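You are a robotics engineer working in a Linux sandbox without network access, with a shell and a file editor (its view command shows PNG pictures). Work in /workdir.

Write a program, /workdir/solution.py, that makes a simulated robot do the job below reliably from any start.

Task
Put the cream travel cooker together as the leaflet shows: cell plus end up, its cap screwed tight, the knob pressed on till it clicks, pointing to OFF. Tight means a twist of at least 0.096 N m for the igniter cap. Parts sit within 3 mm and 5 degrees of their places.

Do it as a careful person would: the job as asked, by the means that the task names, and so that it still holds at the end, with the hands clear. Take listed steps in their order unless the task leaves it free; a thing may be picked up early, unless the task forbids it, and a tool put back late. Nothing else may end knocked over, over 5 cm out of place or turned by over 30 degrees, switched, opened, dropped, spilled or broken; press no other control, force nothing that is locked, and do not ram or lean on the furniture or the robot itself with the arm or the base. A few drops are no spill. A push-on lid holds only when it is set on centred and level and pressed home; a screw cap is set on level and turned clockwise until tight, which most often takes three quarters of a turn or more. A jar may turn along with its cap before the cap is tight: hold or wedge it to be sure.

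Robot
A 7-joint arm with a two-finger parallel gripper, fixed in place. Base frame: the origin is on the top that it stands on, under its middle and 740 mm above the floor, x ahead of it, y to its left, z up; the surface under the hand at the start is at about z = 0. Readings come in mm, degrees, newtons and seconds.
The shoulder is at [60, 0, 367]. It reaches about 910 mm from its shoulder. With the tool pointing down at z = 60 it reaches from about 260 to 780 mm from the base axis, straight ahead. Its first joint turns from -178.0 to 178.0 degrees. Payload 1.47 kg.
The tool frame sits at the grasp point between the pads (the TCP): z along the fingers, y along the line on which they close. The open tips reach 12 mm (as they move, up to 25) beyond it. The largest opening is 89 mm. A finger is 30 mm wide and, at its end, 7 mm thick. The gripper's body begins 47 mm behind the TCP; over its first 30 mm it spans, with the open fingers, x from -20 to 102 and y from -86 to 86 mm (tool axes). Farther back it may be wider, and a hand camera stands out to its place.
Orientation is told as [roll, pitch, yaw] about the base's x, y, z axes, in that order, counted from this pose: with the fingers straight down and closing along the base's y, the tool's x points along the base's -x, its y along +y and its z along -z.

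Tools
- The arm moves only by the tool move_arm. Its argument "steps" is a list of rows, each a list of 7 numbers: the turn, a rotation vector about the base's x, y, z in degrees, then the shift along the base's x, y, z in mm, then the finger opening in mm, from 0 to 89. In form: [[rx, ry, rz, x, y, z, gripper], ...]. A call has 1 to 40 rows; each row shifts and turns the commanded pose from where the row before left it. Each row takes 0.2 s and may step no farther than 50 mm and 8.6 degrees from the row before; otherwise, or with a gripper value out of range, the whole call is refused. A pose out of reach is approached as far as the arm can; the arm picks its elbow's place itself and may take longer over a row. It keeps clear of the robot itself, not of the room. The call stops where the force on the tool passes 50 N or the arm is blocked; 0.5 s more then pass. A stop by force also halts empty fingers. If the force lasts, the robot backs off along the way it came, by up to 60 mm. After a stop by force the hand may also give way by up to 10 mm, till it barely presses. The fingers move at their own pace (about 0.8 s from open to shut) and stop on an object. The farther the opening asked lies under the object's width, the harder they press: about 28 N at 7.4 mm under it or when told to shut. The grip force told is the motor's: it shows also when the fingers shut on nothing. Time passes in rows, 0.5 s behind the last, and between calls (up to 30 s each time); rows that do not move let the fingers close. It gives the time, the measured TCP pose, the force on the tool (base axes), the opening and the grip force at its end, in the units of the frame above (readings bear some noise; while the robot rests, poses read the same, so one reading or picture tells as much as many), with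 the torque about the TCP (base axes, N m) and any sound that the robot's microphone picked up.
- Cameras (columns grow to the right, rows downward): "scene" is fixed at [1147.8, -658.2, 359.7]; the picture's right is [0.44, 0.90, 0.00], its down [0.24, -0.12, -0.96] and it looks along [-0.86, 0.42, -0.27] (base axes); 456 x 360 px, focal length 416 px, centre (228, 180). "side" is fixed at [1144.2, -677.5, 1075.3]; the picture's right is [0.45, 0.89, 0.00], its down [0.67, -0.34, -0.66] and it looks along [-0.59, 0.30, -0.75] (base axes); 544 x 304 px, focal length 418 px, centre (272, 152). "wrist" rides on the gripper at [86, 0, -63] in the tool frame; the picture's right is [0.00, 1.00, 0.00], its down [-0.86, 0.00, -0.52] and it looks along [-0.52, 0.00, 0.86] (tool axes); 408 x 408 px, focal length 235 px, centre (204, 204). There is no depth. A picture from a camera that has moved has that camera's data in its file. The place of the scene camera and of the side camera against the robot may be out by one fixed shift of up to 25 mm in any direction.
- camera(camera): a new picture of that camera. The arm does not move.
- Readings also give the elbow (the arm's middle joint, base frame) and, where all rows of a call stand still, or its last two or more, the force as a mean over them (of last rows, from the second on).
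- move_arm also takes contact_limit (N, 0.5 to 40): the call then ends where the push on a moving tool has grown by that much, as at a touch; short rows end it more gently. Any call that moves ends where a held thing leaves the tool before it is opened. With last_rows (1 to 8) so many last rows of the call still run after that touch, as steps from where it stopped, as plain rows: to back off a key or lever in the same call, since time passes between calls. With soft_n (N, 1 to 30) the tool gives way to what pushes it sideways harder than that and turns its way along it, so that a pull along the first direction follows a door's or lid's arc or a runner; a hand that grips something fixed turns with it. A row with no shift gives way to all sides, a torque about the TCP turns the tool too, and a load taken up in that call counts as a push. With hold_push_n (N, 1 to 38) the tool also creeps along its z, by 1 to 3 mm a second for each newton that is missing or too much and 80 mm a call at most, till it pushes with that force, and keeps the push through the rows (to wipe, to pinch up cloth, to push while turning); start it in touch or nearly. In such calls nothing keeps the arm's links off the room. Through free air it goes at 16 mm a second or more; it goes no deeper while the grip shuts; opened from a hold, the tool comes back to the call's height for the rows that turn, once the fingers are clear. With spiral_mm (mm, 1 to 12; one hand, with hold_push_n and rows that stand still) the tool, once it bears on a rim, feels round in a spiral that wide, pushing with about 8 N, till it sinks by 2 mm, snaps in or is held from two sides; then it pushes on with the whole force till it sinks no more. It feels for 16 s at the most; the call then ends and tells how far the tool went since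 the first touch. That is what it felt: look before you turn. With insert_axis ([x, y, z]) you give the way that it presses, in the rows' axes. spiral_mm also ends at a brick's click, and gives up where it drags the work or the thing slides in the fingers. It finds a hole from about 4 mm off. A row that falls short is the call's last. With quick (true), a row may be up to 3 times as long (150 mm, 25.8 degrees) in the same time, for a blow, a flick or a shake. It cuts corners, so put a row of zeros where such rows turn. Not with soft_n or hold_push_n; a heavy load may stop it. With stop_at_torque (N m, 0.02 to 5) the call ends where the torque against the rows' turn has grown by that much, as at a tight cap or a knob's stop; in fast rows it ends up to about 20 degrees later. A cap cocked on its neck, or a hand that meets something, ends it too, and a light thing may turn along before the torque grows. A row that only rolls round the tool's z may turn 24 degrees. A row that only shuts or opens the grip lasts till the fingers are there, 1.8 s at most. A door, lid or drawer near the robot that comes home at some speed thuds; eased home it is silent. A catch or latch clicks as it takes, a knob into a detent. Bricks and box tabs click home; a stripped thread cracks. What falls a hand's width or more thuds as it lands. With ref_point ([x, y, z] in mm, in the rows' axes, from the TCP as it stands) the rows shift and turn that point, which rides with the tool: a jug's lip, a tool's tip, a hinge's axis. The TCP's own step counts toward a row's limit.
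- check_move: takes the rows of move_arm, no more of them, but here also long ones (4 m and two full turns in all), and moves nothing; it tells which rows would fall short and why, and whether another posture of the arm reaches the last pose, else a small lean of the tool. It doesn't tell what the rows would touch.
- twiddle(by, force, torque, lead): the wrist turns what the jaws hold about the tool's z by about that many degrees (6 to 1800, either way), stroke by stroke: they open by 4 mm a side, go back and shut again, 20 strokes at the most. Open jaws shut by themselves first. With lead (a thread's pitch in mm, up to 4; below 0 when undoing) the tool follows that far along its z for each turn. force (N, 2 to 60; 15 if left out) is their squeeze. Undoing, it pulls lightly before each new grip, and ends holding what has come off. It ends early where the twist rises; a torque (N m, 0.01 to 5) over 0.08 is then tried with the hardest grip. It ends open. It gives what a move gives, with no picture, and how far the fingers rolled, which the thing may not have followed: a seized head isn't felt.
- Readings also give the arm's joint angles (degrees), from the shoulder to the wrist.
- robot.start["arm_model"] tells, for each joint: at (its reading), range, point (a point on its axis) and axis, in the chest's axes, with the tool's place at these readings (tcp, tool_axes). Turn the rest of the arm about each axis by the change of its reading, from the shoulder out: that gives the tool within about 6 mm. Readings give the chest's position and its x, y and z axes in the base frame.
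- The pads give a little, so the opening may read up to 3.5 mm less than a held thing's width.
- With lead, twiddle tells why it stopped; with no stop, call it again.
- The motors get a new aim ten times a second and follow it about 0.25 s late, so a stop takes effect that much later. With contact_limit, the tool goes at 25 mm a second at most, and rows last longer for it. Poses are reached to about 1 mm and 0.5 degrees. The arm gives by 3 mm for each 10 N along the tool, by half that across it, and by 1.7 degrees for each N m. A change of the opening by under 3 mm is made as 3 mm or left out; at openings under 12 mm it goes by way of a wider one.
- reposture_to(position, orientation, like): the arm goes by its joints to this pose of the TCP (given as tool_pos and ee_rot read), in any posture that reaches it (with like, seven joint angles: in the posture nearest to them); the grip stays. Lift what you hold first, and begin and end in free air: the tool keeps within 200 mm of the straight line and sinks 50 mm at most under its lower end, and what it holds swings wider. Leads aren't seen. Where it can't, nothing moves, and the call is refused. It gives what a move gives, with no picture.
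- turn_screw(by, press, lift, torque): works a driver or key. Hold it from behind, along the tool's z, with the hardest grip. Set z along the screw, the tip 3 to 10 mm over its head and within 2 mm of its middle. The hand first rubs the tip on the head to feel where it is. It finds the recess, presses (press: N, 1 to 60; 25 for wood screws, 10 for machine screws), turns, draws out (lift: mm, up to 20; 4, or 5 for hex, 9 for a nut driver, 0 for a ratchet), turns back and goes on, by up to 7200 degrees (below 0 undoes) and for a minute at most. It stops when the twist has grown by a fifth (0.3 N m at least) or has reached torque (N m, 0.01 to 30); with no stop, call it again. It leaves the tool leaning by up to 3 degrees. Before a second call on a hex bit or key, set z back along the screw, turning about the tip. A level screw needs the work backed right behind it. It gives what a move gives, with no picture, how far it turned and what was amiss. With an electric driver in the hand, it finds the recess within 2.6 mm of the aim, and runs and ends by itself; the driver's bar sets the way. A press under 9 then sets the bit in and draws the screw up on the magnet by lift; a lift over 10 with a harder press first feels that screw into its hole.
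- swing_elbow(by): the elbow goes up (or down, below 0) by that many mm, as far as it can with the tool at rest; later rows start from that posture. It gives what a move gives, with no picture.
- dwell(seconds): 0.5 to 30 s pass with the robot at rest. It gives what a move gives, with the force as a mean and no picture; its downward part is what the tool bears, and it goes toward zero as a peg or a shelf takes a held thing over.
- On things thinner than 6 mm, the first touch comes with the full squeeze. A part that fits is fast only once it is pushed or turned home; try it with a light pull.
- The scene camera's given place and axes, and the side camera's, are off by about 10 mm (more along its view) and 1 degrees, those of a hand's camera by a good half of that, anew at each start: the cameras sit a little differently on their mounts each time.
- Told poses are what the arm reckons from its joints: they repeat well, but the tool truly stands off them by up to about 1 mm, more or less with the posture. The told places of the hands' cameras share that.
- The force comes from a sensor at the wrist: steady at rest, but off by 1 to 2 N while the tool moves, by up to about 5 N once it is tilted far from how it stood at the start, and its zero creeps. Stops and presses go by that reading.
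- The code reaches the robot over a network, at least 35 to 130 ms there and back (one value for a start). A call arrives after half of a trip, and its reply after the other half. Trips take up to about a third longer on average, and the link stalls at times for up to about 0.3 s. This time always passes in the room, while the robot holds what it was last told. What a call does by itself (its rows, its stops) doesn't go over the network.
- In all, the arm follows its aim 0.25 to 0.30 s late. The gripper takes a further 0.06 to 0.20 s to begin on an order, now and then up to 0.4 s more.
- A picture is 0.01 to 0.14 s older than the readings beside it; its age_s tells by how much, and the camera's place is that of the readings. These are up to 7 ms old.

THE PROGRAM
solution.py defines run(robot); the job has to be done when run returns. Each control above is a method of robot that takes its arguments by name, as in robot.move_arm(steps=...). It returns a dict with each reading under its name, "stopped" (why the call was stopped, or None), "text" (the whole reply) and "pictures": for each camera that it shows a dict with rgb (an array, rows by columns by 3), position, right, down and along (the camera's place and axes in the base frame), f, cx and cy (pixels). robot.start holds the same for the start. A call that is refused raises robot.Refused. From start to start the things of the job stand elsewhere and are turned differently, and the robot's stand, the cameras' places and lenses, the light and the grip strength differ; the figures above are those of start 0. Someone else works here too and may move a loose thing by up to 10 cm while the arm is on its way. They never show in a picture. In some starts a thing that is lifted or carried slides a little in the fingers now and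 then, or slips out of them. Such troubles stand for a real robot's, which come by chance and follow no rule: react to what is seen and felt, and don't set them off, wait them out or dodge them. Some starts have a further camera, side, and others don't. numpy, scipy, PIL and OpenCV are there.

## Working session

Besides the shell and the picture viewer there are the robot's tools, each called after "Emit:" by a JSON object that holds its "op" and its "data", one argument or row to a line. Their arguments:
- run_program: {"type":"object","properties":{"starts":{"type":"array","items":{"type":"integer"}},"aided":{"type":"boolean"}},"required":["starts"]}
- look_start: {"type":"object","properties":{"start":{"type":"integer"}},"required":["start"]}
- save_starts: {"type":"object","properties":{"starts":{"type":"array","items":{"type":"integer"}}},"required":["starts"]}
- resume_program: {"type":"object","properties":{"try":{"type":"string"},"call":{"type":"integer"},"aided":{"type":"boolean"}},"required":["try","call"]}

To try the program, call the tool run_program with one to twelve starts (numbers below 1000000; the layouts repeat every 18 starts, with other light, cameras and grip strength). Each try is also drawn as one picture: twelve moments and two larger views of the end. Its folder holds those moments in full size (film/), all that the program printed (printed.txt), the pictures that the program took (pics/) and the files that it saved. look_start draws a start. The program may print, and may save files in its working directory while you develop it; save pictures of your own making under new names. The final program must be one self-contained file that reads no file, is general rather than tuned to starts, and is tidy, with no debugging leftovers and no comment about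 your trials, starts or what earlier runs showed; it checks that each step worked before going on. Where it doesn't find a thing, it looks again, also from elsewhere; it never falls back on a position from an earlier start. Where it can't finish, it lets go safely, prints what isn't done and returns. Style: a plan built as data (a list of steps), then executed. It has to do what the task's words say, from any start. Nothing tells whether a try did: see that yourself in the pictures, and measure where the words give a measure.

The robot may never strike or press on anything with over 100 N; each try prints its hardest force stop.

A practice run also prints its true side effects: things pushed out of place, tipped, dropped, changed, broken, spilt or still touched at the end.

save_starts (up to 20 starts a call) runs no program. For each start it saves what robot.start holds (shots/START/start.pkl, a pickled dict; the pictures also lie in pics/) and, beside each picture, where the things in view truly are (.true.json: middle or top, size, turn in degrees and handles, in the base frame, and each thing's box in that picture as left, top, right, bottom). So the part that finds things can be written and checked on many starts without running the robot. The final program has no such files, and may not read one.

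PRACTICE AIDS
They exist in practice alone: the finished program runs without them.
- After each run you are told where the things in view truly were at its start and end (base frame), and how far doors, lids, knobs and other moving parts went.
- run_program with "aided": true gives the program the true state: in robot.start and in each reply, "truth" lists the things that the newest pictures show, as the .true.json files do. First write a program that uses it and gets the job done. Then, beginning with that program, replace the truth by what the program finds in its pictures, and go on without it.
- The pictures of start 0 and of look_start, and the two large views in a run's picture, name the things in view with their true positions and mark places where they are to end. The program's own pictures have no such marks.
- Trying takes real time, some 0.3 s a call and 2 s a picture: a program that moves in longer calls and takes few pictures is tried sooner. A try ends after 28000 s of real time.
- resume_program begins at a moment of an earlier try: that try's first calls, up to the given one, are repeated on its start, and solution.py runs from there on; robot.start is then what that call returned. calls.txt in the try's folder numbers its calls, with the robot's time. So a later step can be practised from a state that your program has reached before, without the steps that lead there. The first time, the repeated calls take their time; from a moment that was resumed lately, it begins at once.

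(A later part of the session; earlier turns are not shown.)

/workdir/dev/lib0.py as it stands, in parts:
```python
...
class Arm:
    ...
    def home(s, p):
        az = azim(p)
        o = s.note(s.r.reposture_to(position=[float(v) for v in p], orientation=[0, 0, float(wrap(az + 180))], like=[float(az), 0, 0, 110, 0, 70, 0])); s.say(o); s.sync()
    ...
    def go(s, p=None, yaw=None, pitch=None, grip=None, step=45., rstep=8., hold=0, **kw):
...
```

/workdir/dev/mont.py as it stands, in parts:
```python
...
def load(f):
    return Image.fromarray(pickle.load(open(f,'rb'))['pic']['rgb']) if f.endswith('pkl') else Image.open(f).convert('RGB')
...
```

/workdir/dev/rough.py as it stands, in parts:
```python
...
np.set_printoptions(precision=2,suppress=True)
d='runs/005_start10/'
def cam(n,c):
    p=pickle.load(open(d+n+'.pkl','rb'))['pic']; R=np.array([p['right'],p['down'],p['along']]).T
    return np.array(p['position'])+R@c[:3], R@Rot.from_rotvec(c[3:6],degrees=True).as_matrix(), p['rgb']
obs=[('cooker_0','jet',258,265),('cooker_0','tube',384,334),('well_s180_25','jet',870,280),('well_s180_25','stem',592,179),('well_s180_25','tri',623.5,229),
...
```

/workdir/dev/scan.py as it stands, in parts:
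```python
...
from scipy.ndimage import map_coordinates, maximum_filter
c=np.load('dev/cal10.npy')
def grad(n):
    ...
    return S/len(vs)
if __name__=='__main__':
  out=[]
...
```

View /tmp/a.png

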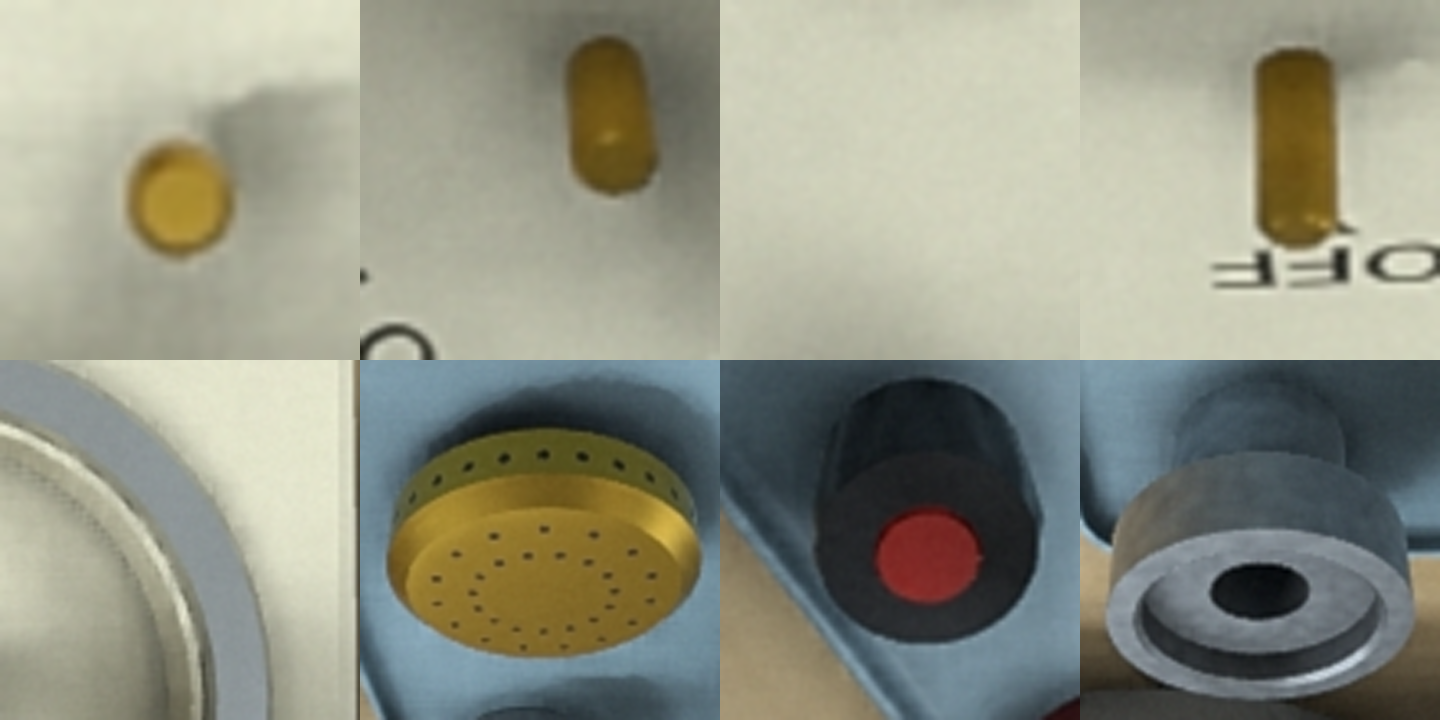

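```bash
cd /workdir; cat > dev/p1_geom.py <<'E'
"""Puts the travel cooker together: bowl, burner, crown, trivet, cell, cap and knob.

Things are found by matching their shapes to pictures of the hand camera, whose mount is first
calibrated on the cooker. Lengths are in mm and angles in degrees; a pose is a 4 x 4 matrix.
"""
from dataclasses import dataclass
from itertools import product

import cv2
import numpy as np
from scipy.optimize import least_squares
from scipy.spatial.transform import Rotation

# ---------------------------------------------------------------- poses

UP = np.array([0.0, 0.0, 1.0])


def shift(x=0.0, y=0.0, z=0.0):
    pose = np.eye(4)
    pose[:3, 3] = x, y, z
    return pose


def turn(x=0.0, y=0.0, z=0.0):
    """The pose that turns by a rotation vector."""
    pose = np.eye(4)
    pose[:3, :3] = cv2.Rodrigues(np.radians([x, y, z]).astype(float))[0]
    return pose


def inverse(pose):
    back = np.eye(4)
    back[:3, :3] = pose[:3, :3].T
    back[:3, 3] = -pose[:3, 3] @ pose[:3, :3]
    return back


def carry(pose, points):
    return np.asarray(points) @ pose[:3, :3].T + pose[:3, 3]


def place(pose):
    return pose[:3, 3].copy()


def put(pose, point):
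    """The same attitude at another place."""
    return shift(*(point - place(pose))) @ pose


def turn_between(first, second):
    return Rotation.from_matrix(second[:3, :3] @ first[:3, :3].T).as_rotvec(degrees=True)


def wrap(angle, period=360.0):
    return (angle + period / 2) % period - period / 2


def bearing(vector):
    return float(np.degrees(np.arctan2(vector[1], vector[0])))


def heading(angle):
    return np.array([np.cos(np.radians(angle)), np.sin(np.radians(angle)), 0.0])


def yaw_of(pose):
    return bearing(pose[:3, 0])


def tilt_of(pose):
    return float(np.degrees(np.arccos(np.clip(pose[2, 2], -1, 1))))


def length(vector):
    return float(np.linalg.norm(vector))


def spaced(size, step):
    """Evenly spread fractions of a stretch, about a step apart."""
    count = max(1, int(round(size / step)))
    return (np.arange(count) + 0.5) / count


def ramp(value, low, high):
    return np.clip((value - low) / (high - low), 0, 1)


# ---------------------------------------------------------------- solids

class Lathe:
    """A body of revolution. Its profile of (radius, height) runs outward, up and back in."""

    def __init__(self, profile, paint, at=(0, 0)):
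        self.profile = np.array(profile, float)
        self.sides = list(zip(self.profile[:-1], self.profile[1:]))
        self.paint = paint
        self.at = np.array([at[0], at[1], 0.0])

    def _ring(self, radius, height, step):
        round_trip = 2 * np.pi * radius
        angle = 2 * np.pi * spaced(round_trip, min(step, round_trip / 6))
        outward = np.stack([np.cos(angle), np.sin(angle), 0 * angle], 1)
        return self.at + radius * outward + height * UP, outward[:, [1, 0, 2]] * [-1, 1, 0]

    def edges(self, eye, step):
        """Points and directions along the rims, and along the contours that the eye sees."""
        found = [self._ring(r, z, step) for r, z in np.unique(self.profile, axis=0) if r > 0]
        eye = eye - self.at
        for (r0, z0), (r1, z1) in self.sides:
            if z1 - z0 < 2:
                continue
            cosine = (r0 + (r1 - r0) * (eye[2] - z0) / (z1 - z0)) / max(length(eye[:2]), 1e-6)
            for sign in (-1, 1) if abs(cosine) < 1 else ():
                outward = heading(bearing(eye) + sign * np.degrees(np.arccos(cosine)))
                run = (r1 - r0) * outward + (z1 - z0) * UP
                points = self.at + (r0 + 0.02) * outward + z0 * UP + np.outer(spaced(length(run), step), run)
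                found.append((points, np.tile(run / length(run), (len(points), 1))))
        return found

    def skin(self, step):
        """Points spread over the surface."""
        return np.vstack([self._ring(*(a + part * (b - a)), step)[0]
                          for a, b in self.sides for part in spaced(length(b - a), step)])

    def hides(self, points, eye):
        start, way = points - self.at, eye - points
        way = way / np.linalg.norm(way, axis=1, keepdims=True)
        hidden = np.zeros(len(points), bool)
        with np.errstate(divide="ignore", invalid="ignore"):
            for (r0, z0), (r1, z1) in self.sides:
                if z0 == z1:
                    far = (z0 - start[:, 2]) / way[:, 2]
                    radius = np.hypot(start[:, 0] + far * way[:, 0], start[:, 1] + far * way[:, 1])
                    hidden |= (far > 0.3) & (radius > min(r0, r1)) & (radius < max(r0, r1))
                    continue
                slope = (r1 - r0) / (z1 - z0)
                radius, growth = r0 + slope * (start[:, 2] - z0), slope * way[:, 2]
                a = way[:, 0] ** 2 + way[:, 1] ** 2 - growth ** 2
                b = start[:, 0] * way[:, 0] + start[:, 1] * way[:, 1] - radius * growth
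                root = np.sqrt(b * b - a * (start[:, 0] ** 2 + start[:, 1] ** 2 - radius ** 2))
                for far in ((root - b) / a, (-root - b) / a):
                    height = start[:, 2] + far * way[:, 2]
                    hidden |= (far > 0.3) & (height > min(z0, z1)) & (height < max(z0, z1))
        return hidden

    def distance(self, points):
        """How far the points are from the surface; below zero inside."""
        local = points - self.at
        radius, height = np.hypot(local[:, 0], local[:, 1]), local[:, 2]
        nearest, inside = np.full(len(points), np.inf), np.zeros(len(points), bool)
        for (r0, z0), (r1, z1) in self.sides:
            dr, dz = r1 - r0, z1 - z0
            part = np.clip(((radius - r0) * dr + (height - z0) * dz) / (dr * dr + dz * dz), 0, 1)
            nearest = np.minimum(nearest, np.hypot(radius - r0 - part * dr, height - z0 - part * dz))
            if dz:
                inside ^= ((height >= z0) != (height >= z1)) & (radius < r0 + dr * (height - z0) / dz)
        return np.where(inside, -nearest, nearest)


class Block:
    """A box of the given size around the origin of a pose."""

    def __init__(self, pose, size, paint):
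        self.pose, self.back = pose, inverse(pose)
        self.half = np.array(size, float) / 2
        self.paint = paint

    def _ticks(self, axis, step):
        return (2 * spaced(2 * self.half[axis], step) - 1) * self.half[axis]

    def edges(self, eye, step):
        """Points and directions along the edges that bound the box as the eye sees it."""
        eye, found = carry(self.back, eye), []
        for axis, first, second in product(range(3), (-1, 1), (-1, 1)):
            i, j = (axis + 1) % 3, (axis + 2) % 3
            if (first * eye[i] > self.half[i]) == (second * eye[j] > self.half[j]):
                continue
            points = np.outer(self._ticks(axis, step), np.eye(3)[axis])
            points[:, i], points[:, j] = first * self.half[i], second * self.half[j]
            found.append((carry(self.pose, points), np.tile(self.pose[:3, axis], (len(points), 1))))
        return found

    def skin(self, step):
        faces = [product(*[(-self.half[i], self.half[i]) if i == axis else self._ticks(i, step)
                           for i in range(3)]) for axis in range(3)]
        return carry(self.pose, [point for face in faces for point in face])

    def hides(self, points, eye):
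        start = carry(self.back, points)
        way = carry(self.back, eye) - start + 1e-9
        low, high = (0.05 - self.half - start) / way, (self.half - 0.05 - start) / way
        enter, leave = np.minimum(low, high).max(1), np.maximum(low, high).min(1)
        return (enter < leave) & (leave > 0) & (enter < 1)

    def distance(self, points):
        beyond = np.abs(carry(self.back, points)) - self.half
        return np.linalg.norm(np.maximum(beyond, 0), axis=1) + np.minimum(beyond.max(1), 0)


class Shape:
    """A thing's solids. The rough ones help to find it, but are not measured on."""

    def __init__(self, exact, rough=()):
        self.exact = list(exact)
        self.solids = self.exact + list(rough)
        self.cloud = np.vstack([solid.skin(6) for solid in self.solids])
        self.middle = (self.cloud.min(0) + self.cloud.max(0)) / 2
        self.radius = float(np.linalg.norm(self.cloud - self.middle, axis=1).max())

    def hides(self, points, eye):
        return np.any([solid.hides(points, eye) for solid in self.solids], axis=0)

    def distance(self, points):
        return np.min([solid.distance(points) for solid in self.solids], axis=0)

    def edges(self, eye, step, rough=False):
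        found = [edge for solid in (self.solids if rough else self.exact) for edge in solid.edges(eye, step)]
        points, ways = (np.vstack(column) for column in zip(*found))
        seen = ~self.hides(points, eye)
        return points[seen], ways[seen]

    def patches(self, eye, step):
        """The surface points that the eye sees, by their paint."""
        found = {}
        for solid in self.solids:
            found.setdefault(solid.paint, []).append(solid.skin(step))
        found = {paint: np.vstack(points) for paint, points in found.items()}
        return {paint: points[~self.hides(points, eye)] for paint, points in found.items()}


E
cat > dev/dims.py <<'E'
import sys,glob,os,pickle; sys.path.insert(0,'dev')
from p1_geom import *
np.set_printoptions(precision=2,suppress=True,linewidth=200)
def tip(g): return np.sqrt(55**2-(g/2-9)**2)-30
def fingers(g):
    t=tip(g); return Shape([b for s in (-1,1) for b in (Block(shift(0,s*(g/2+4),t-30),(33,10,62),'black'),Block(shift(0,s*(g/2+10),t-50),(30,20,60),'black'))])
class V:
    def __init__(s,f):
        o=pickle.load(open(f,'rb'));p=o['pic'];s.name=os.path.basename(f)[:-4];s.rgb=p['rgb'];s.told=np.eye(4);s.told[:3]=np.array([p['right'],p['down'],p['along'],p['position']]).T
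        s.tool=shift(*o['tool'][0]);s.tool[:3,:3]=Rotation.from_euler('xyz',o['tool'][1],degrees=True).as_matrix()@np.diag([-1,1,-1]);s.im=cv2.GaussianBlur(s.rgb.astype(np.float32),(0,0),.6);s.f=fingers(o['tool'][2])
    def proj(s,P,M):
        q=carry(inverse(s.told@M),P);return 235*q[:,:2]/np.maximum(q[:,2:],1)+203.5
def shapes(D):
    g=D.__getitem__
    return dict(
    cooker=Shape([Lathe([(g('rim_o'),70),(g('rim_o'),g('rim_z1')),(g('rim_c'),g('rim_z')),(g('rim_i'),g('rim_z')),(g('rim_i'),70)],''),
      Lathe([(g('jet_r'),g('floor')),(g('jet_r'),g('jet_z1')),(g('jet_c'),g('jet_z')),(0,g('jet_z'))],''),
      Lathe([(g('tube_r'),70),(g('tube_r'),g('tube_z')),(g('tube_i'),g('tube_z')),(g('tube_i'),70)],'',(g('tube_x'),g('tube_y'))),
      Lathe([(g('stem_r'),70),(g('stem_r'),g('stem_z')),(0,g('stem_z'))],'',(g('stem_x'),g('stem_y'))),
      Block(shift(g('bx'),g('by'),(g('bt')+g('bb'))/2),(g('bl'),g('bw'),g('bt')-g('bb')),'')]),
    jet=Shape([Lathe([(g('jet_r'),g('floor')),(g('jet_r'),g('jet_z1')),(g('jet_c'),g('jet_z')),(0,g('jet_z'))],'')]),
    bowl=Shape([Lathe([(g('bowl_h'),0),(g('bowl_b'),0),(g('bowl_r'),34),(g('bowl_i'),34),(g('bowl_j'),g('bowl_t')),(g('bowl_h'),g('bowl_t')),(g('bowl_h'),0)],'')]),
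    burner=Shape([Lathe([(g('bu_h'),0),(g('bu_f'),0),(g('bu_f'),g('bu_z')),(g('bu_r'),g('bu_z')),(g('bu_r'),46),(g('bu_i'),46),(g('bu_j'),g('bu_d')),(g('bu_h'),g('bu_d')),(g('bu_h'),0)],'')]),
    crown=Shape([Lathe([(0,0),(21,0),(21,g('cr_b')),(g('cr_r'),g('cr_b')),(g('cr_r'),g('cr_z')),(g('cr_t'),20),(0,20)],'')]),
    knob=Shape([Lathe([(0,0),(g('kn_s'),0),(g('kn_s'),g('kn_z')),(g('kn_r'),g('kn_z')),(g('kn_r2'),g('kn_z2')),(g('kn_t'),g('kn_h')),(0,g('kn_h'))],'')]),
    cap=Shape([Lathe([(0,0),(g('cap_b'),0),(g('cap_r'),g('cap_z')),(0,g('cap_z'))],''),Lathe([(g('btn'),g('btn_z')),(0,g('btn_z'))],'')]),
    cell=Shape([Lathe([(0,0),(g('ce_r'),0),(g('ce_r'),g('ce_b')),(g('ce_r'),g('ce_z')),(0,g('ce_z'))],''),Lathe([(g('nub'),g('nub_z')),(0,g('nub_z'))],''),Lathe([(19,-4),(19,g('ho_z')),(g('ho_r'),18),(g('ho_i'),18),(g('ho_i'),0)],'')]),
    trivet=Shape([Lathe([(g('tr_i'),0),(g('tr_o'),0),(g('tr_o'),g('tr_h')),(g('tr_i'),g('tr_h')),(g('tr_i'),0)],'')]+[b for a in (45,135,225,315) for b in (Block(turn(z=a)@shift(g('po_r'),0,33),(g('po_w'),g('po_t'),58),''),Block(turn(z=a)@shift((g('ar_i')+g('po_r')+g('po_w')/2)/2,0,62-g('ar_h')/2),(g('po_r')+g('po_w')/2-g('ar_i'),g('po_t'),g('ar_h')),''))]))
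D=dict(rim_o=76,rim_z1=72,rim_c=73,rim_z=75,rim_i=63,jet_r=9,floor=53,jet_z1=78,jet_c=7.4,jet_z=80,tube_r=11.5,tube_z=77,tube_i=7.7,tube_x=129,tube_y=55,stem_r=3,stem_z=83.5,stem_x=129,stem_y=-58,bx=32,by=0,bt=68,bb=10,bl=258,bw=208,
bowl_h=19.6,bowl_b=59,bowl_r=60,bowl_i=58.5,bowl_j=57.5,bowl_t=2,bu_h=9.3,bu_f=18,bu_z=30,bu_r=28,bu_i=22.4,bu_j=22,bu_d=39,cr_b=6,cr_r=29,cr_z=16,cr_t=25,kn_s=19,kn_z=6,kn_r=17,kn_r2=16.5,kn_z2=20,kn_t=15,kn_h=22,cap_b=15,cap_r=15,cap_z=24,btn=6.6,btn_z=25.5,ce_r=7,ce_b=34,ce_z=49,nub=2.6,nub_z=50.3,ho_z=-1,ho_r=12,ho_i=8,tr_i=76.5,tr_o=83.5,tr_h=8,po_r=80,po_w=7,po_t=6,ar_i=34,ar_h=8)
def match(v,uv,n,w):
    s=np.arange(-w-1,w+1.01,.5);t=n[:,::-1]*[1,-1]
    pr=sum(cv2.remap(v.im,(uv[:,None]+s[None,:,None]*n[:,None]+k*t[:,None]).astype(np.float32),None,cv2.INTER_CUBIC) for k in(-1,0,1))/3
    g=np.linalg.norm(pr[:,2:]-pr[:,:-2],axis=2);s=s[2:-2];a,b,c=g[:,:-2],g[:,1:-1],g[:,2:]
    sc=np.where((b>a)&(b>=c)&(b>6),b/(b+15)*np.exp(-(s/w)**2*1.5),0);k=sc.argmax(1);i=np.arange(len(k));a,b,c=a[i,k],b[i,k],c[i,k]
    return uv+n*(s[k]+.25*(a-c)/(a-2*b+c-1e-6))[:,None],np.where(sc[i,k]>0,b/(b+15),0)
if __name__=='__main__':
    d='runs/005_start10/';views=[V(f) for f in sorted(glob.glob(d+'*.pkl'))]
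    X=dict(cooker=[338,-428.5,0,94],bowl=[274,-155.5,4,0],burner=[226,-37.5,4,0],crown=[335,-41.5,4,0],knob=[417,-41,4,0],cap=[419.5,-111,4,0],cell=[398,-190.5,8,0],trivet=[301,-699,4,108])
    use={k:[v for v in views if v.name.split('_')[0] in {'cooker':('cooker','well','stem','tube'),'jet':('well',),'knob':('knob','cap'),'cap':('knob','cap','cell'),'bowl':('bowl','burner'),'crown':('crown','knob')}.get(k,(k,))] for k in shapes(D)}
    m=np.load('dev/cal10.npy');dv={v.name:np.zeros(3) for v in views};D0=dict(D)
    mm=lambda m:shift(*m[:3])@turn(*m[3:]);pp=lambda x:shift(*x[:3])@turn(z=x[3])
    keys=list(D);xs=list(X);vn=list(dv);N=6+4*len(xs)+len(keys)+3*len(vn)
    for it,w in enumerate((4,4,3,3,2,2,2,1.5,1.5,1.5,1.5,1.5)):
        S=shapes(D);Sd=[shapes({**D,k:D[k]+1e-3}) for k in keys];H=np.zeros((N,N));G=np.zeros(N);rs=[]
        for k,sh in S.items():
            xk='cooker' if k=='jet' else k
            dep=[j for j in range(len(keys)) if Sd[j][k].cloud.shape!=sh.cloud.shape or np.abs(Sd[j][k].cloud-sh.cloud).max()>1e-9]
            for v in use[k]:
                x=np.array(X[xk],float)+np.r_[dv[v.name],0];T=pp(x);eye=carry(inverse(T),place(v.told@mm(m)))
                E=lambda s:[np.vstack(c) for c in zip(*[e for so in s.exact for e in so.edges(eye,2.01)])]
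                P,W=E(sh);uv=v.proj(carry(T,P),mm(m));ok=~sh.hides(P,eye)&(uv>6).all(1)&(uv<401).all(1)&~v.f.hides(carry(inverse(v.tool)@T,P),carry(inverse(v.tool)@T,eye))
                if ok.sum()<5: continue
                t=v.proj(carry(T,P+.1*W),mm(m))-uv;n=(t/np.linalg.norm(t,axis=1,keepdims=True))[:,::-1]*[1,-1];uv=uv[ok];n=n[ok]
                hit,wt=match(v,uv,n,w);r=((hit-uv)*n).sum(1);r[wt==0]=0;wt=wt/(1+(r/(w/4))**2);J=np.zeros((len(r),N))
                f=lambda P,x,m:((v.proj(carry(pp(x),P[ok]),mm(m))-uv)*n).sum(1)/1e-3
                for j in range(6):J[:,j]=f(P,x,m+1e-3*np.eye(6)[j])
                o=6+4*xs.index(xk)
                for j in range(4):J[:,o+j]=f(P,x+1e-3*np.eye(4)[j],m)
                o2=6+4*len(xs)+len(keys)+3*vn.index(v.name);J[:,o2:o2+3]=J[:,o:o+3]
                for j in dep:
                    P2=E(Sd[j][k])[0]
                    if P2.shape==P.shape and np.abs(P2-P).max()<.1:J[:,6+4*len(xs)+j]=f(P2,x,m)
                H+=J.T@(J*wt[:,None]);G+=J.T@(wt*r);rs+=list(r[wt>0])
        pr=np.r_[np.zeros(6)+1e-4,[1e-3,1e-3,1,1e-3]*len(xs),np.ones(len(keys))*.5,np.ones(3*len(vn))*20];cur=np.r_[np.zeros(6+4*len(xs)),[D[k]-D0[k] for k in keys],np.concatenate([dv[k] for k in vn])]
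        dx=np.linalg.solve(H+np.diag(pr),G-pr*cur);m=m+dx[:6]
        for i,k in enumerate(xs):X[k]=np.array(X[k])+dx[6+4*i:][:4]
        for j,k in enumerate(keys):D[k]+=dx[6+4*len(xs)+j]
        for j,k in enumerate(vn):dv[k]=dv[k]+dx[6+4*len(xs)+len(keys)+3*j:][:3]
    print(np.median(np.abs(rs)),m);print(X);print({k:round(float(v),1) for k,v in D.items()});print(np.std(list(dv.values()),axis=0),{k:v for k,v in dv.items() if np.abs(v).max()>.45})
E
time python3 dev/dims.py
```

```text
0.20648129284382932 [-4.17  1.97 12.37 -0.32  0.29  0.27]
{'cooker': array([ 337.84, -428.87,    0.38,   93.81]), 'bowl': array([ 274.15, -154.86,    4.23,   -7.73]), 'burner': array([225.72, -37.79,   4.77,   0.07]), 'crown': array([334.82, -41.75,   4.28,   9.04]), 'knob': array([416.77, -41.12,   4.84,  12.28]), 'cap': array([ 419.18, -111.09,    4.97,    6.61]), 'cell': array([ 397.73, -190.51,    8.76,   -2.7 ]), 'trivet': array([ 302.13, -698.05,    4.15,  108.4 ])}
{'rim_o': 75.7, 'rim_z1': 70.2, 'rim_c': 73.4, 'rim_z': 75.1, 'rim_i': 63.1, 'jet_r': 8.8, 'floor': 54.0, 'jet_z1': 76.7, 'jet_c': 7.1, 'jet_z': 80.1, 'tube_r': 11.1, 'tube_z': 77.4, 'tube_i': 7.7, 'tube_x': 129.1, 'tube_y': 54.9, 'stem_r': 2.8, 'stem_z': 83.5, 'stem_x': 129.2, 'stem_y': -58.1, 'bx': 33.1, 'by': -0.1, 'bt': 67.8, 'bb': 12.8, 'bl': 258.3, 'bw': 208.0, 'bowl_h': 19.9, 'bowl_b': 59.4, 'bowl_r': 59.9, 'bowl_i': 58.7, 'bowl_j': 56.8, 'bowl_t': 2.0, 'bu_h': 9.3, 'bu_f': 17.7, 'bu_z': 30.0, 'bu_r': 28.0, 'bu_i': 23.1, 'bu_j': 22.0, 'bu_d': 38.1, 'cr_b': 7.3, 'cr_r': 28.9, 'cr_z': 16.4, 'cr_t': 25.0, 'kn_s': 18.9, 'kn_z': 7.9, 'kn_r': 16.5, 'kn_r2': 15.9, 'kn_z2': 20.8, 'kn_t': 15.9, 'kn_h': 20.8, 'cap_b': 15.5, 'cap_r': 14.5, 'cap_z': 23.7, 'btn': 6.6, 'btn_z': 25.0, 'ce_r': 7.0, 'ce_b': 35.7, 'ce_z': 48.9, 'nub':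 2.5, 'nub_z': 50.3, 'ho_z': -1.1, 'ho_r': 11.9, 'ho_i': 8.4, 'tr_i': 77.3, 'tr_o': 84.0, 'tr_h': 7.4, 'po_r': 82.3, 'po_w': 8.4, 'po_t': 4.2, 'ar_i': 37.6, 'ar_h': 12.4}
[0.14 0.16 0.14] {}
real	0m18.539s
user	0m31.011s
sys	0m0.238s
```

```bash
cd /workdir; cat > /tmp/a.py <<'E'
import sys; sys.path.insert(0,'dev')
from dims import *
d='runs/005_start10/';M=shift(-4.17,1.97,12.37)@turn(-.32,.29,.27);T=shift(302.13,-698.05,4.15)@turn(z=108.4)
o=[]
for n in ('trivet_3','trivet_1'):
  v=V(d+n+'.pkl');eye=carry(inverse(T),place(v.told@M))
  for a in sorted((45,135,225,315),key=lambda a:-abs(heading(a+90)@eye))[:2]:
    r,z=np.meshgrid(np.arange(25,100,.2),np.arange(70,-5,-.2));sd=np.sign(heading(a+90)@eye)*2.5
    P=carry(T@turn(z=a),np.stack([r.ravel(),0*r.ravel()+sd,z.ravel()],1));im=cv2.remap(v.rgb,v.proj(P,M).reshape(*r.shape,2).astype(np.float32),None,cv2.INTER_CUBIC)
    im=(255*(im/255)**.5).astype(np.uint8);im[::50]=im[::50]//2+[127,0,0];im[:,25::50]=im[:,25::50]//2+[127,0,0];o.append(im[:375,:375,::-1])
cv2.imwrite('/tmp/a.png',np.hstack(o))
E
python3 /tmp/a.py
```

```text
(no output)
```

View /tmp/a.png

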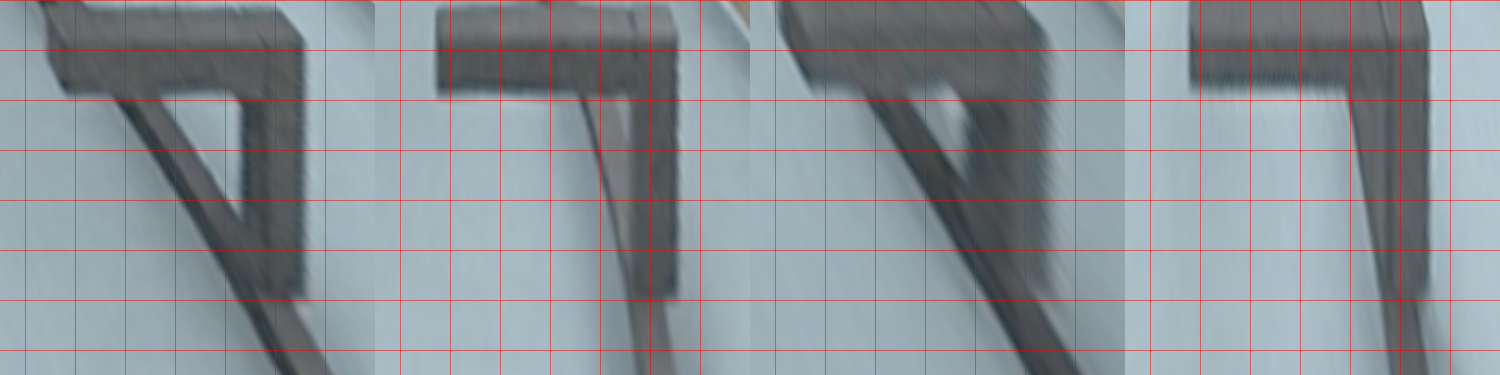

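```bash
cd /workdir; grep '^t' runs/005_start10/printed.txt | grep -v None | sed -n '15,50p' | sed 's/want.*at//; s/ F .* q / q /' | cut -c1-140
```

```text
tool_pos: [340.2, -428.8, 186.4]
the forearm leant on something, up to 55 N
t125.0  [373.0, -328.0, 133.5] [0.3, -1.5, -120.0] q [58.5, -83.1, -90.7, 126.0, -86.3, 86.0, -55.7] STOP stopped in row 2: the arm was bloc
time: 125.0
tool_pos: [373.0, -328.0, 133.5]
the forearm leant on something, up to 55 N
time: 150.9
tool_pos: [226.6, -58.2, 129.6]
time: 151.8
tool_pos: [226.9, -58.9, 129.7]
time: 223.6
tool_pos: [306.0, -688.9, 170.6]
time: 224.5
tool_pos: [305.5, -689.2, 168.4]
time: 227.8
tool_pos: [303.1, -689.6, 169.5]
time: 229.0
tool_pos: [295.7, -693.5, 163.1]
time: 239.0
tool_pos: [327.0, -668.3, 170.3]
time: 240.8
tool_pos: [330.0, -667.4, 166.7]
```

```bash
cd /workdir; grep '^t[0-9]' runs/005_start10/printed.txt | grep -v 'want None' | sed -n '19,52p' | sed 's/want.*at//; s/ F .* q / q /; s/STOP None//' | cut -c1-140; grep -B12 'leant' runs/005_start10/printed.txt | head -14 | cut -c1-250
```

```text
t32.2  [426.8, -96.8, 130.3] [0.0, 0.1, 60.0] q [-29.4, 6.6, 14.1, 147.9, -4.0, 25.8, 108.2] 
t33.3  [430.7, -15.7, 130.3] [0.0, 0.2, 60.0] q [-21.3, 5.6, 18.3, 149.5, -4.6, 25.4, 121.1] 
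t34.3  [431.7, -15.8, 58.6] [0.1, 0.2, 60.0] q [-18.1, 20.7, 12.0, 147.4, -19.4, 13.1, 132.1] 
t36.7  [430.8, -15.8, 129.8] [0.0, 0.1, 60.0] q [-24.7, 5.7, 21.5, 149.5, -5.1, 25.3, 121.3] 
t37.9  [343.6, -26.4, 130.7] [-0.1, 0.1, 60.0] q [-23.6, -9.3, 20.6, 166.4, 8.3, 22.5, 109.0] 
t39.0  [344.4, -25.9, 72.6] [0.1, 0.2, 60.0] q [-24.6, 8.3, 14.8, 164.8, -17.3, 7.6, 127.2] 
t41.3  [344.1, -25.3, 130.7] [-0.1, 0.1, 60.1] q [-28.1, -9.6, 25.8, 166.3, 10.6, 22.7, 107.6] 
t44.4  [249.6, -18.5, 130.3] [-0.2, -0.1, 60.0] q [31.3, -48.2, -63.1, 180.3, -63.5, 47.9, 151.7] 
t45.5  [236.7, -17.0, 89.8] [0.1, 0.1, 60.0] q [43.3, -35.3, -82.9, 179.4, -82.1, 35.5, 162.3] 
t48.3  [237.0, -17.3, 130.2] [-0.1, -0.1, 60.0] q [37.3, -79.1, -80.7, 181.1, -81.0, 78.8, 158.4] 
t49.8  [274.0, -152.3, 129.3] [0.2, 0.0, 60.0] q [35.4, -77.9, -86.9, 163.0, -83.4, 79.5, 138.1] 
t50.7  [274.3, -152.1, 111.7] [0.1, 0.1, 60.0] q [36.4, -77.1, -91.5, 162.9, -87.5, 77.4, 138.9] 
t53.2  [274.5, -151.6, 205.7] [-0.1, 0.2, 60.1] q [34.1, -79.6, -68.4, 160.8, -66.5, 87.1, 136.2] 
t54.1  [285.2, -172.9, 205.2] [0.2, 0.1, 60.1] q [36.3, -77.7, -70.8, 156.7, -67.6, 86.2, 134.2] 
t54.9  [285.1, -172.8, 205.4] [0.0, 0.1, 60.0] q [36.1, -77.7, -70.7, 156.8, -67.7, 86.2, 134.3] 
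t57.1  [285.1, -172.8, 205.4] [0.0, 0.1, 60.0] q [36.1, -77.7, -70.8, 156.8, -67.7, 86.2, 134.3] 
t60.1  [378.8, -148.0, 205.0] [0.3, -0.2, 150.2] q [63.6, -82.0, -76.0, 143.6, -73.9, 92.1, 58.2] 
t61.0  [378.6, -148.0, 205.1] [0.2, -0.2, 150.1] q [63.5, -82.0, -76.0, 143.7, -73.9, 92.0, 58.3] 
t63.2  [378.6, -148.1, 205.1] [0.2, -0.2, 150.1] q [63.5, -82.0, -76.0, 143.7, -73.9, 92.0, 58.3] 
t64.4  [269.3, -152.9, 205.1] [0.0, 0.3, 150.1] q [36.7, -90.7, -69.2, 160.8, -70.7, 97.2, 48.4] 
t66.7  [269.0, -158.5, 118.7] [1.2, 0.3, 150.1] q [34.6, -85.9, -89.9, 163.5, -89.8, 86.8, 47.9] STOP stopped in row 3: the arm was blocked 
t68.9  [268.7, -158.7, 129.9] [0.0, 0.3, 150.1] q [33.4, -86.4, -87.4, 163.4, -86.7, 87.0, 46.6] 
t71.1  [240.3, -72.2, 129.6] [0.0, 0.2, 150.1] q [29.3, -86.6, -85.3, 177.1, -85.3, 86.8, 56.3] STOP stopped in row 4: the arm was blocked (
t72.0  [227.7, -56.7, 116.4] [0.0, 0.2, 150.2] q [25.3, -84.8, -89.7, 181.1, -90.0, 84.6, 56.3] 
t74.1  [228.1, -56.8, 130.0] [0.0, 0.3, 150.1] q [25.2, -87.5, -84.5, 181.0, -84.8, 87.3, 56.1] 
t75.4  [318.7, -32.0, 129.7] [0.3, -0.1, 149.9] q [63.7, -83.4, -87.0, 163.3, -85.2, 84.8, 77.1] 
t76.5  [318.3, -33.0, 71.6] [0.3, -0.1, 150.0] q [66.1, -83.0, -101.8, 162.1, -99.1, 80.0, 78.4] 
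t78.8  [318.2, -32.3, 130.6] [0.0, 0.1, 150.0] q [63.1, -83.5, -86.9, 163.7, -85.4, 84.7, 76.8] 
t79.9  [391.5, -26.4, 129.8] [0.3, -0.2, 150.0] q [80.6, -82.6, -89.0, 149.4, -85.3, 84.5, 79.9] 
t80.9  [391.6, -25.8, 58.0] [0.2, -0.1, 150.0] q [83.1, -84.6, -102.8, 147.9, -98.0, 78.9, 81.3] 
t83.3  [391.0, -26.6, 130.7] [0.1, 0.2, 149.9] q [80.2, -82.5, -88.9, 149.8, -85.4, 84.1, 79.9] 
t84.4  [404.6, -103.2, 129.9] [0.0, -0.1, 149.9] q [73.0, -83.0, -89.5, 144.3, -85.4, 84.6, 67.1] 
t85.4  [404.7, -102.2, 80.3] [0.1, 0.0, 150.0] q [74.5, -84.6, -98.3, 143.6, -93.5, 80.9, 68.1] 
t87.8  [404.0, -102.5, 129.9] [0.1, 0.0, 149.9] q [73.0, -82.8, -89.6, 144.5, -85.5, 84.5, 67.3] 
t64.4 want [ 270.  -153.3  205.1] at [269.3, -152.9, 205.1] [0.0, 0.3, 150.1] F [0.2, -0.3, 0.6] T [0.04, 0.03, 0.01] gap 88.8 0.0 q [36.7, -90.7, -69.2, 160.8, -70.7, 97.2, 48.4] STOP None
t66.7 want [ 270.  -153.3  112.1] at [269.0, -158.5, 118.7] [1.2, 0.3, 150.1] F [-0.1, 0.0, 0.3] T [0.0, 0.01, 0.0] gap 88.8 0.1 q [34.6, -85.9, -89.9, 163.5, -89.8, 86.8, 47.9] STOP stopped in row 3: the arm was blocked (forearm on something outside
time: 66.7
tool_pos: [269.0, -158.5, 118.7]
ee_rot: [1.2, 0.3, 150.1]
ft_force: [-0.1, 0.0, 0.3]
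wrist_torque: [0.0, 0.01, 0.0]
finger_gap: 88.8
grasp_force: 0.1
joint angles: [34.6, -85.9, -89.9, 163.5, -89.8, 86.8, 47.9]
elbow: [-151.2, -209.2, 388.1]
joints allow a turn about the tool's z of: [120.0, -220.0]
the forearm leant on something, up to 101 N
--
```

```bash
cd /workdir; cat dev/lib0.py > solution.py; cat >> solution.py <<'E'
def run(robot):
    a = Arm(robot); a.say = lambda *k: None
    a.go(a.p + [0, 0, 50]); a.home(a.p)
    def P(r, z, az): return np.array([60 + r * np.cos(np.radians(az)), r * np.sin(np.radians(az)), z])
    az = 35
    a.go(P(400, 300, az), az + 180)
    for rel, pitch, z in ((0, 0, 45), (0, 0, 140), (0, -10, 45), (0, -10, 130), (0, -20, 45), (0, -20, 130), (0, -28, 130), (90, 0, 45), (90, 0, 140), (150, 0, 45), (150, 0, 140)):
        a.go(P(330, 200, az), az + 180, 0); a.home(a.p)
        a.go(P(330, z, az), az + 180 + rel, pitch)
        prev = None
        for r in range(320, 130, -10):
            o = a.go(P(r, z, az))
            e = np.array(o['elbow']); lat = -(e[0] - 60) * np.sin(np.radians(az)) + e[1] * np.cos(np.radians(az))
            if abs(lat) > 50 or np.linalg.norm(P(r, z, az) - o['tool_pos']) > 4: break
            prev = (r, round(lat), o['joint angles'])
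        print(rel, pitch, z, 'ok', prev, 'then', r, round(lat), o['joint angles'])
    o = robot.check_move(steps=[[0, 0, 0, -100, -60, 0, 80]]); print(o['text'], list(o))
    o = robot.check_move(steps=[[0, 0, 0, 100, 60, 0, 80]]); print(o['text'], list(o))
E
```

```text
(no output)
```

Emit:
{"op": "run_program", "data": {
  "starts": [9],
  "aided": true
}}

```text
start 9: the program ran to its end; ended at 212 s after 215 calls; force stops 0; side effects: none; picture: runs/007_start9/film.png
truly, at the start (base frame, mm): cream travel cooker middle [328.0, -422.0, 42.0], turned 176.0 degrees; steel spill bowl middle [237.0, -176.0, 21.0], turned 92.0 degrees; grey burner middle [211.0, -61.0, 27.0], turned 92.0 degrees; brass flame crown middle [296.0, -62.0, 14.0], turned 92.0 degrees; black trivet middle [320.0, -732.0, 35.0], turned 98.0 degrees; igniter cell middle [361.0, -209.0, 33.0], turned 92.0 degrees; igniter cap middle [334.0, -123.0, 16.0], turned 10.0 degrees; red gas knob middle [381.0, -64.0, 15.0], turned 119.0 degrees; cell holder middle [361.0, -209.0, 15.0], turned 92.0 degrees; second draining tray middle [284.0, -134.0, 6.0], turned 92.0 degrees
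truly, at the end (base frame, mm): cream travel cooker middle [328.0, -422.0, 42.0], turned 176.0 degrees; steel spill bowl middle [237.0, -176.0, 21.0], turned 92.0 degrees; grey burner middle [211.0, -61.0, 27.0], turned 92.0 degrees; brass flame crown middle [296.0, -62.0, 14.0], turned 92.0 degrees; black trivet middle [320.0, -732.0, 35.0], turned 98.0 degrees; igniter cell middle [361.0, -209.0, 33.0], turned 92.0 degrees; igniter cap middle [334.0, -123.0, 16.0], turned 10.0 degrees; red gas knob middle [381.0, -64.0, 15.0], turned 119.0 degrees; second draining tray middle [284.0, -134.0, 6.0], turned 92.0 degrees; cell holder middle [361.0, -209.0, 15.0], turned 92.0 degrees
0 0 45 ok (190, -1, [34.9, 11.5, -0.5, 180.5, -1.1, -12.0, 0.5]) then 180 136 [88.4, 40.1, -65.6, 172.1, -74.8, -37.4, 65.3]
0 0 140 ok (210, 2, [34.5, -30.3, 0.8, 180.8, 0.8, 29.4, -0.2]) then 200 -88 [58.1, -38.0, -39.3, 181.0, -40.3, 37.1, 24.5]
time: 61.0
tool_pos: [183.8, 86.4, 45.0]
ee_rot: [0.2, -10.2, -145.2]
ft_force: [0.4, 0.1, -0.1]
wrist_torque: [-0.02, 0.06, 0.0]
finger_gap: 88.8
grasp_force: 0.2
joint angles: [36.0, 7.1, -2.0, 180.5, -3.4, 2.6, 2.5]
elbow: [133.1, 49.9, 651.1]
out of reach, approached as far as the arm can: row 1 (row 1: the arm would meet the robot's body; short by 10.0 mm and 0.0 degrees)
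joints allow a turn about the tool's z of: [70.0, 0.0]
chest position: [0.1, 0.0, 367.0]
chest axes: [[1.0, 0.0, 0.0], [0.0, 1.0, 0.0], [0.0, 0.0, 1.0]]
0 -10 45 ok (150, -1, [36.0, 7.1, -2.0, 180.5, -3.4, 2.5, 2.5]) then 140 -1 [36.0, 7.1, -2.0, 180.5, -3.4, 2.6, 2.5]
0 -10 130 ok (170, 2, [34.0, -28.8, 1.0, 180.1, 1.2, 38.6, -1.1]) then 160 -63 [52.9, -34.2, -28.8, 181.2, -24.5, 42.6, 14.8]
0 -20 45 ok (140, -2, [33.1, 8.5, 1.7, 174.3, -1.2, 17.3, 1.0]) then 140 -2 [33.1, 8.5, 1.7, 174.3, -1.2, 17.3, 1.0]
0 -20 130 ok (140, 2, [34.4, -25.0, 1.4, 177.3, 0.6, 47.4, 0.0]) then 140 2 [34.4, -25.0, 1.4, 177.3, 0.6, 47.4, 0.0]
0 -28 130 ok (140, 3, [32.5, -14.3, 2.7, 170.1, 1.1, 52.4, -1.2]) then 140 3 [32.5, -14.3, 2.7, 170.1, 1.1, 52.4, -1.2]
90 0 45 ok (190, 1, [37.7, 11.7, -4.8, 180.6, -5.4, -12.5, -86.3]) then 180 1 [37.9, 12.2, -4.8, 181.0, -5.2, -13.4, -86.3]
90 0 140 ok (210, -13, [38.9, -29.9, -6.2, 180.3, -6.8, 29.8, -85.8]) then 200 -71 [54.4, -36.0, -32.4, 181.1, -33.6, 35.4, -69.5]
150 0 45 ok (190, 4, [40.9, 11.9, -9.0, 180.8, -9.2, -13.2, -143.8]) then 180 136 [88.5, 39.9, -65.6, 172.7, -73.6, -37.8, -85.8]
150 0 140 ok (210, -22, [41.8, -30.5, -10.9, 180.4, -12.0, 30.3, -141.8]) then 200 -83 [56.8, -37.7, -36.5, 181.0, -38.1, 37.0, -126.2]
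would fall short: row 1 (row 1: joint 2, 4 at its end (1 is at the shoulder); short by 88.0 mm and 0.0 degrees; no clear posture reaches the last pose from here) ['stopped', 'text', 'would fall short', 'truth', 'pictures']
every row is in reach ['stopped', 'text', 'every row is in reach', 'truth', 'pictures']
```

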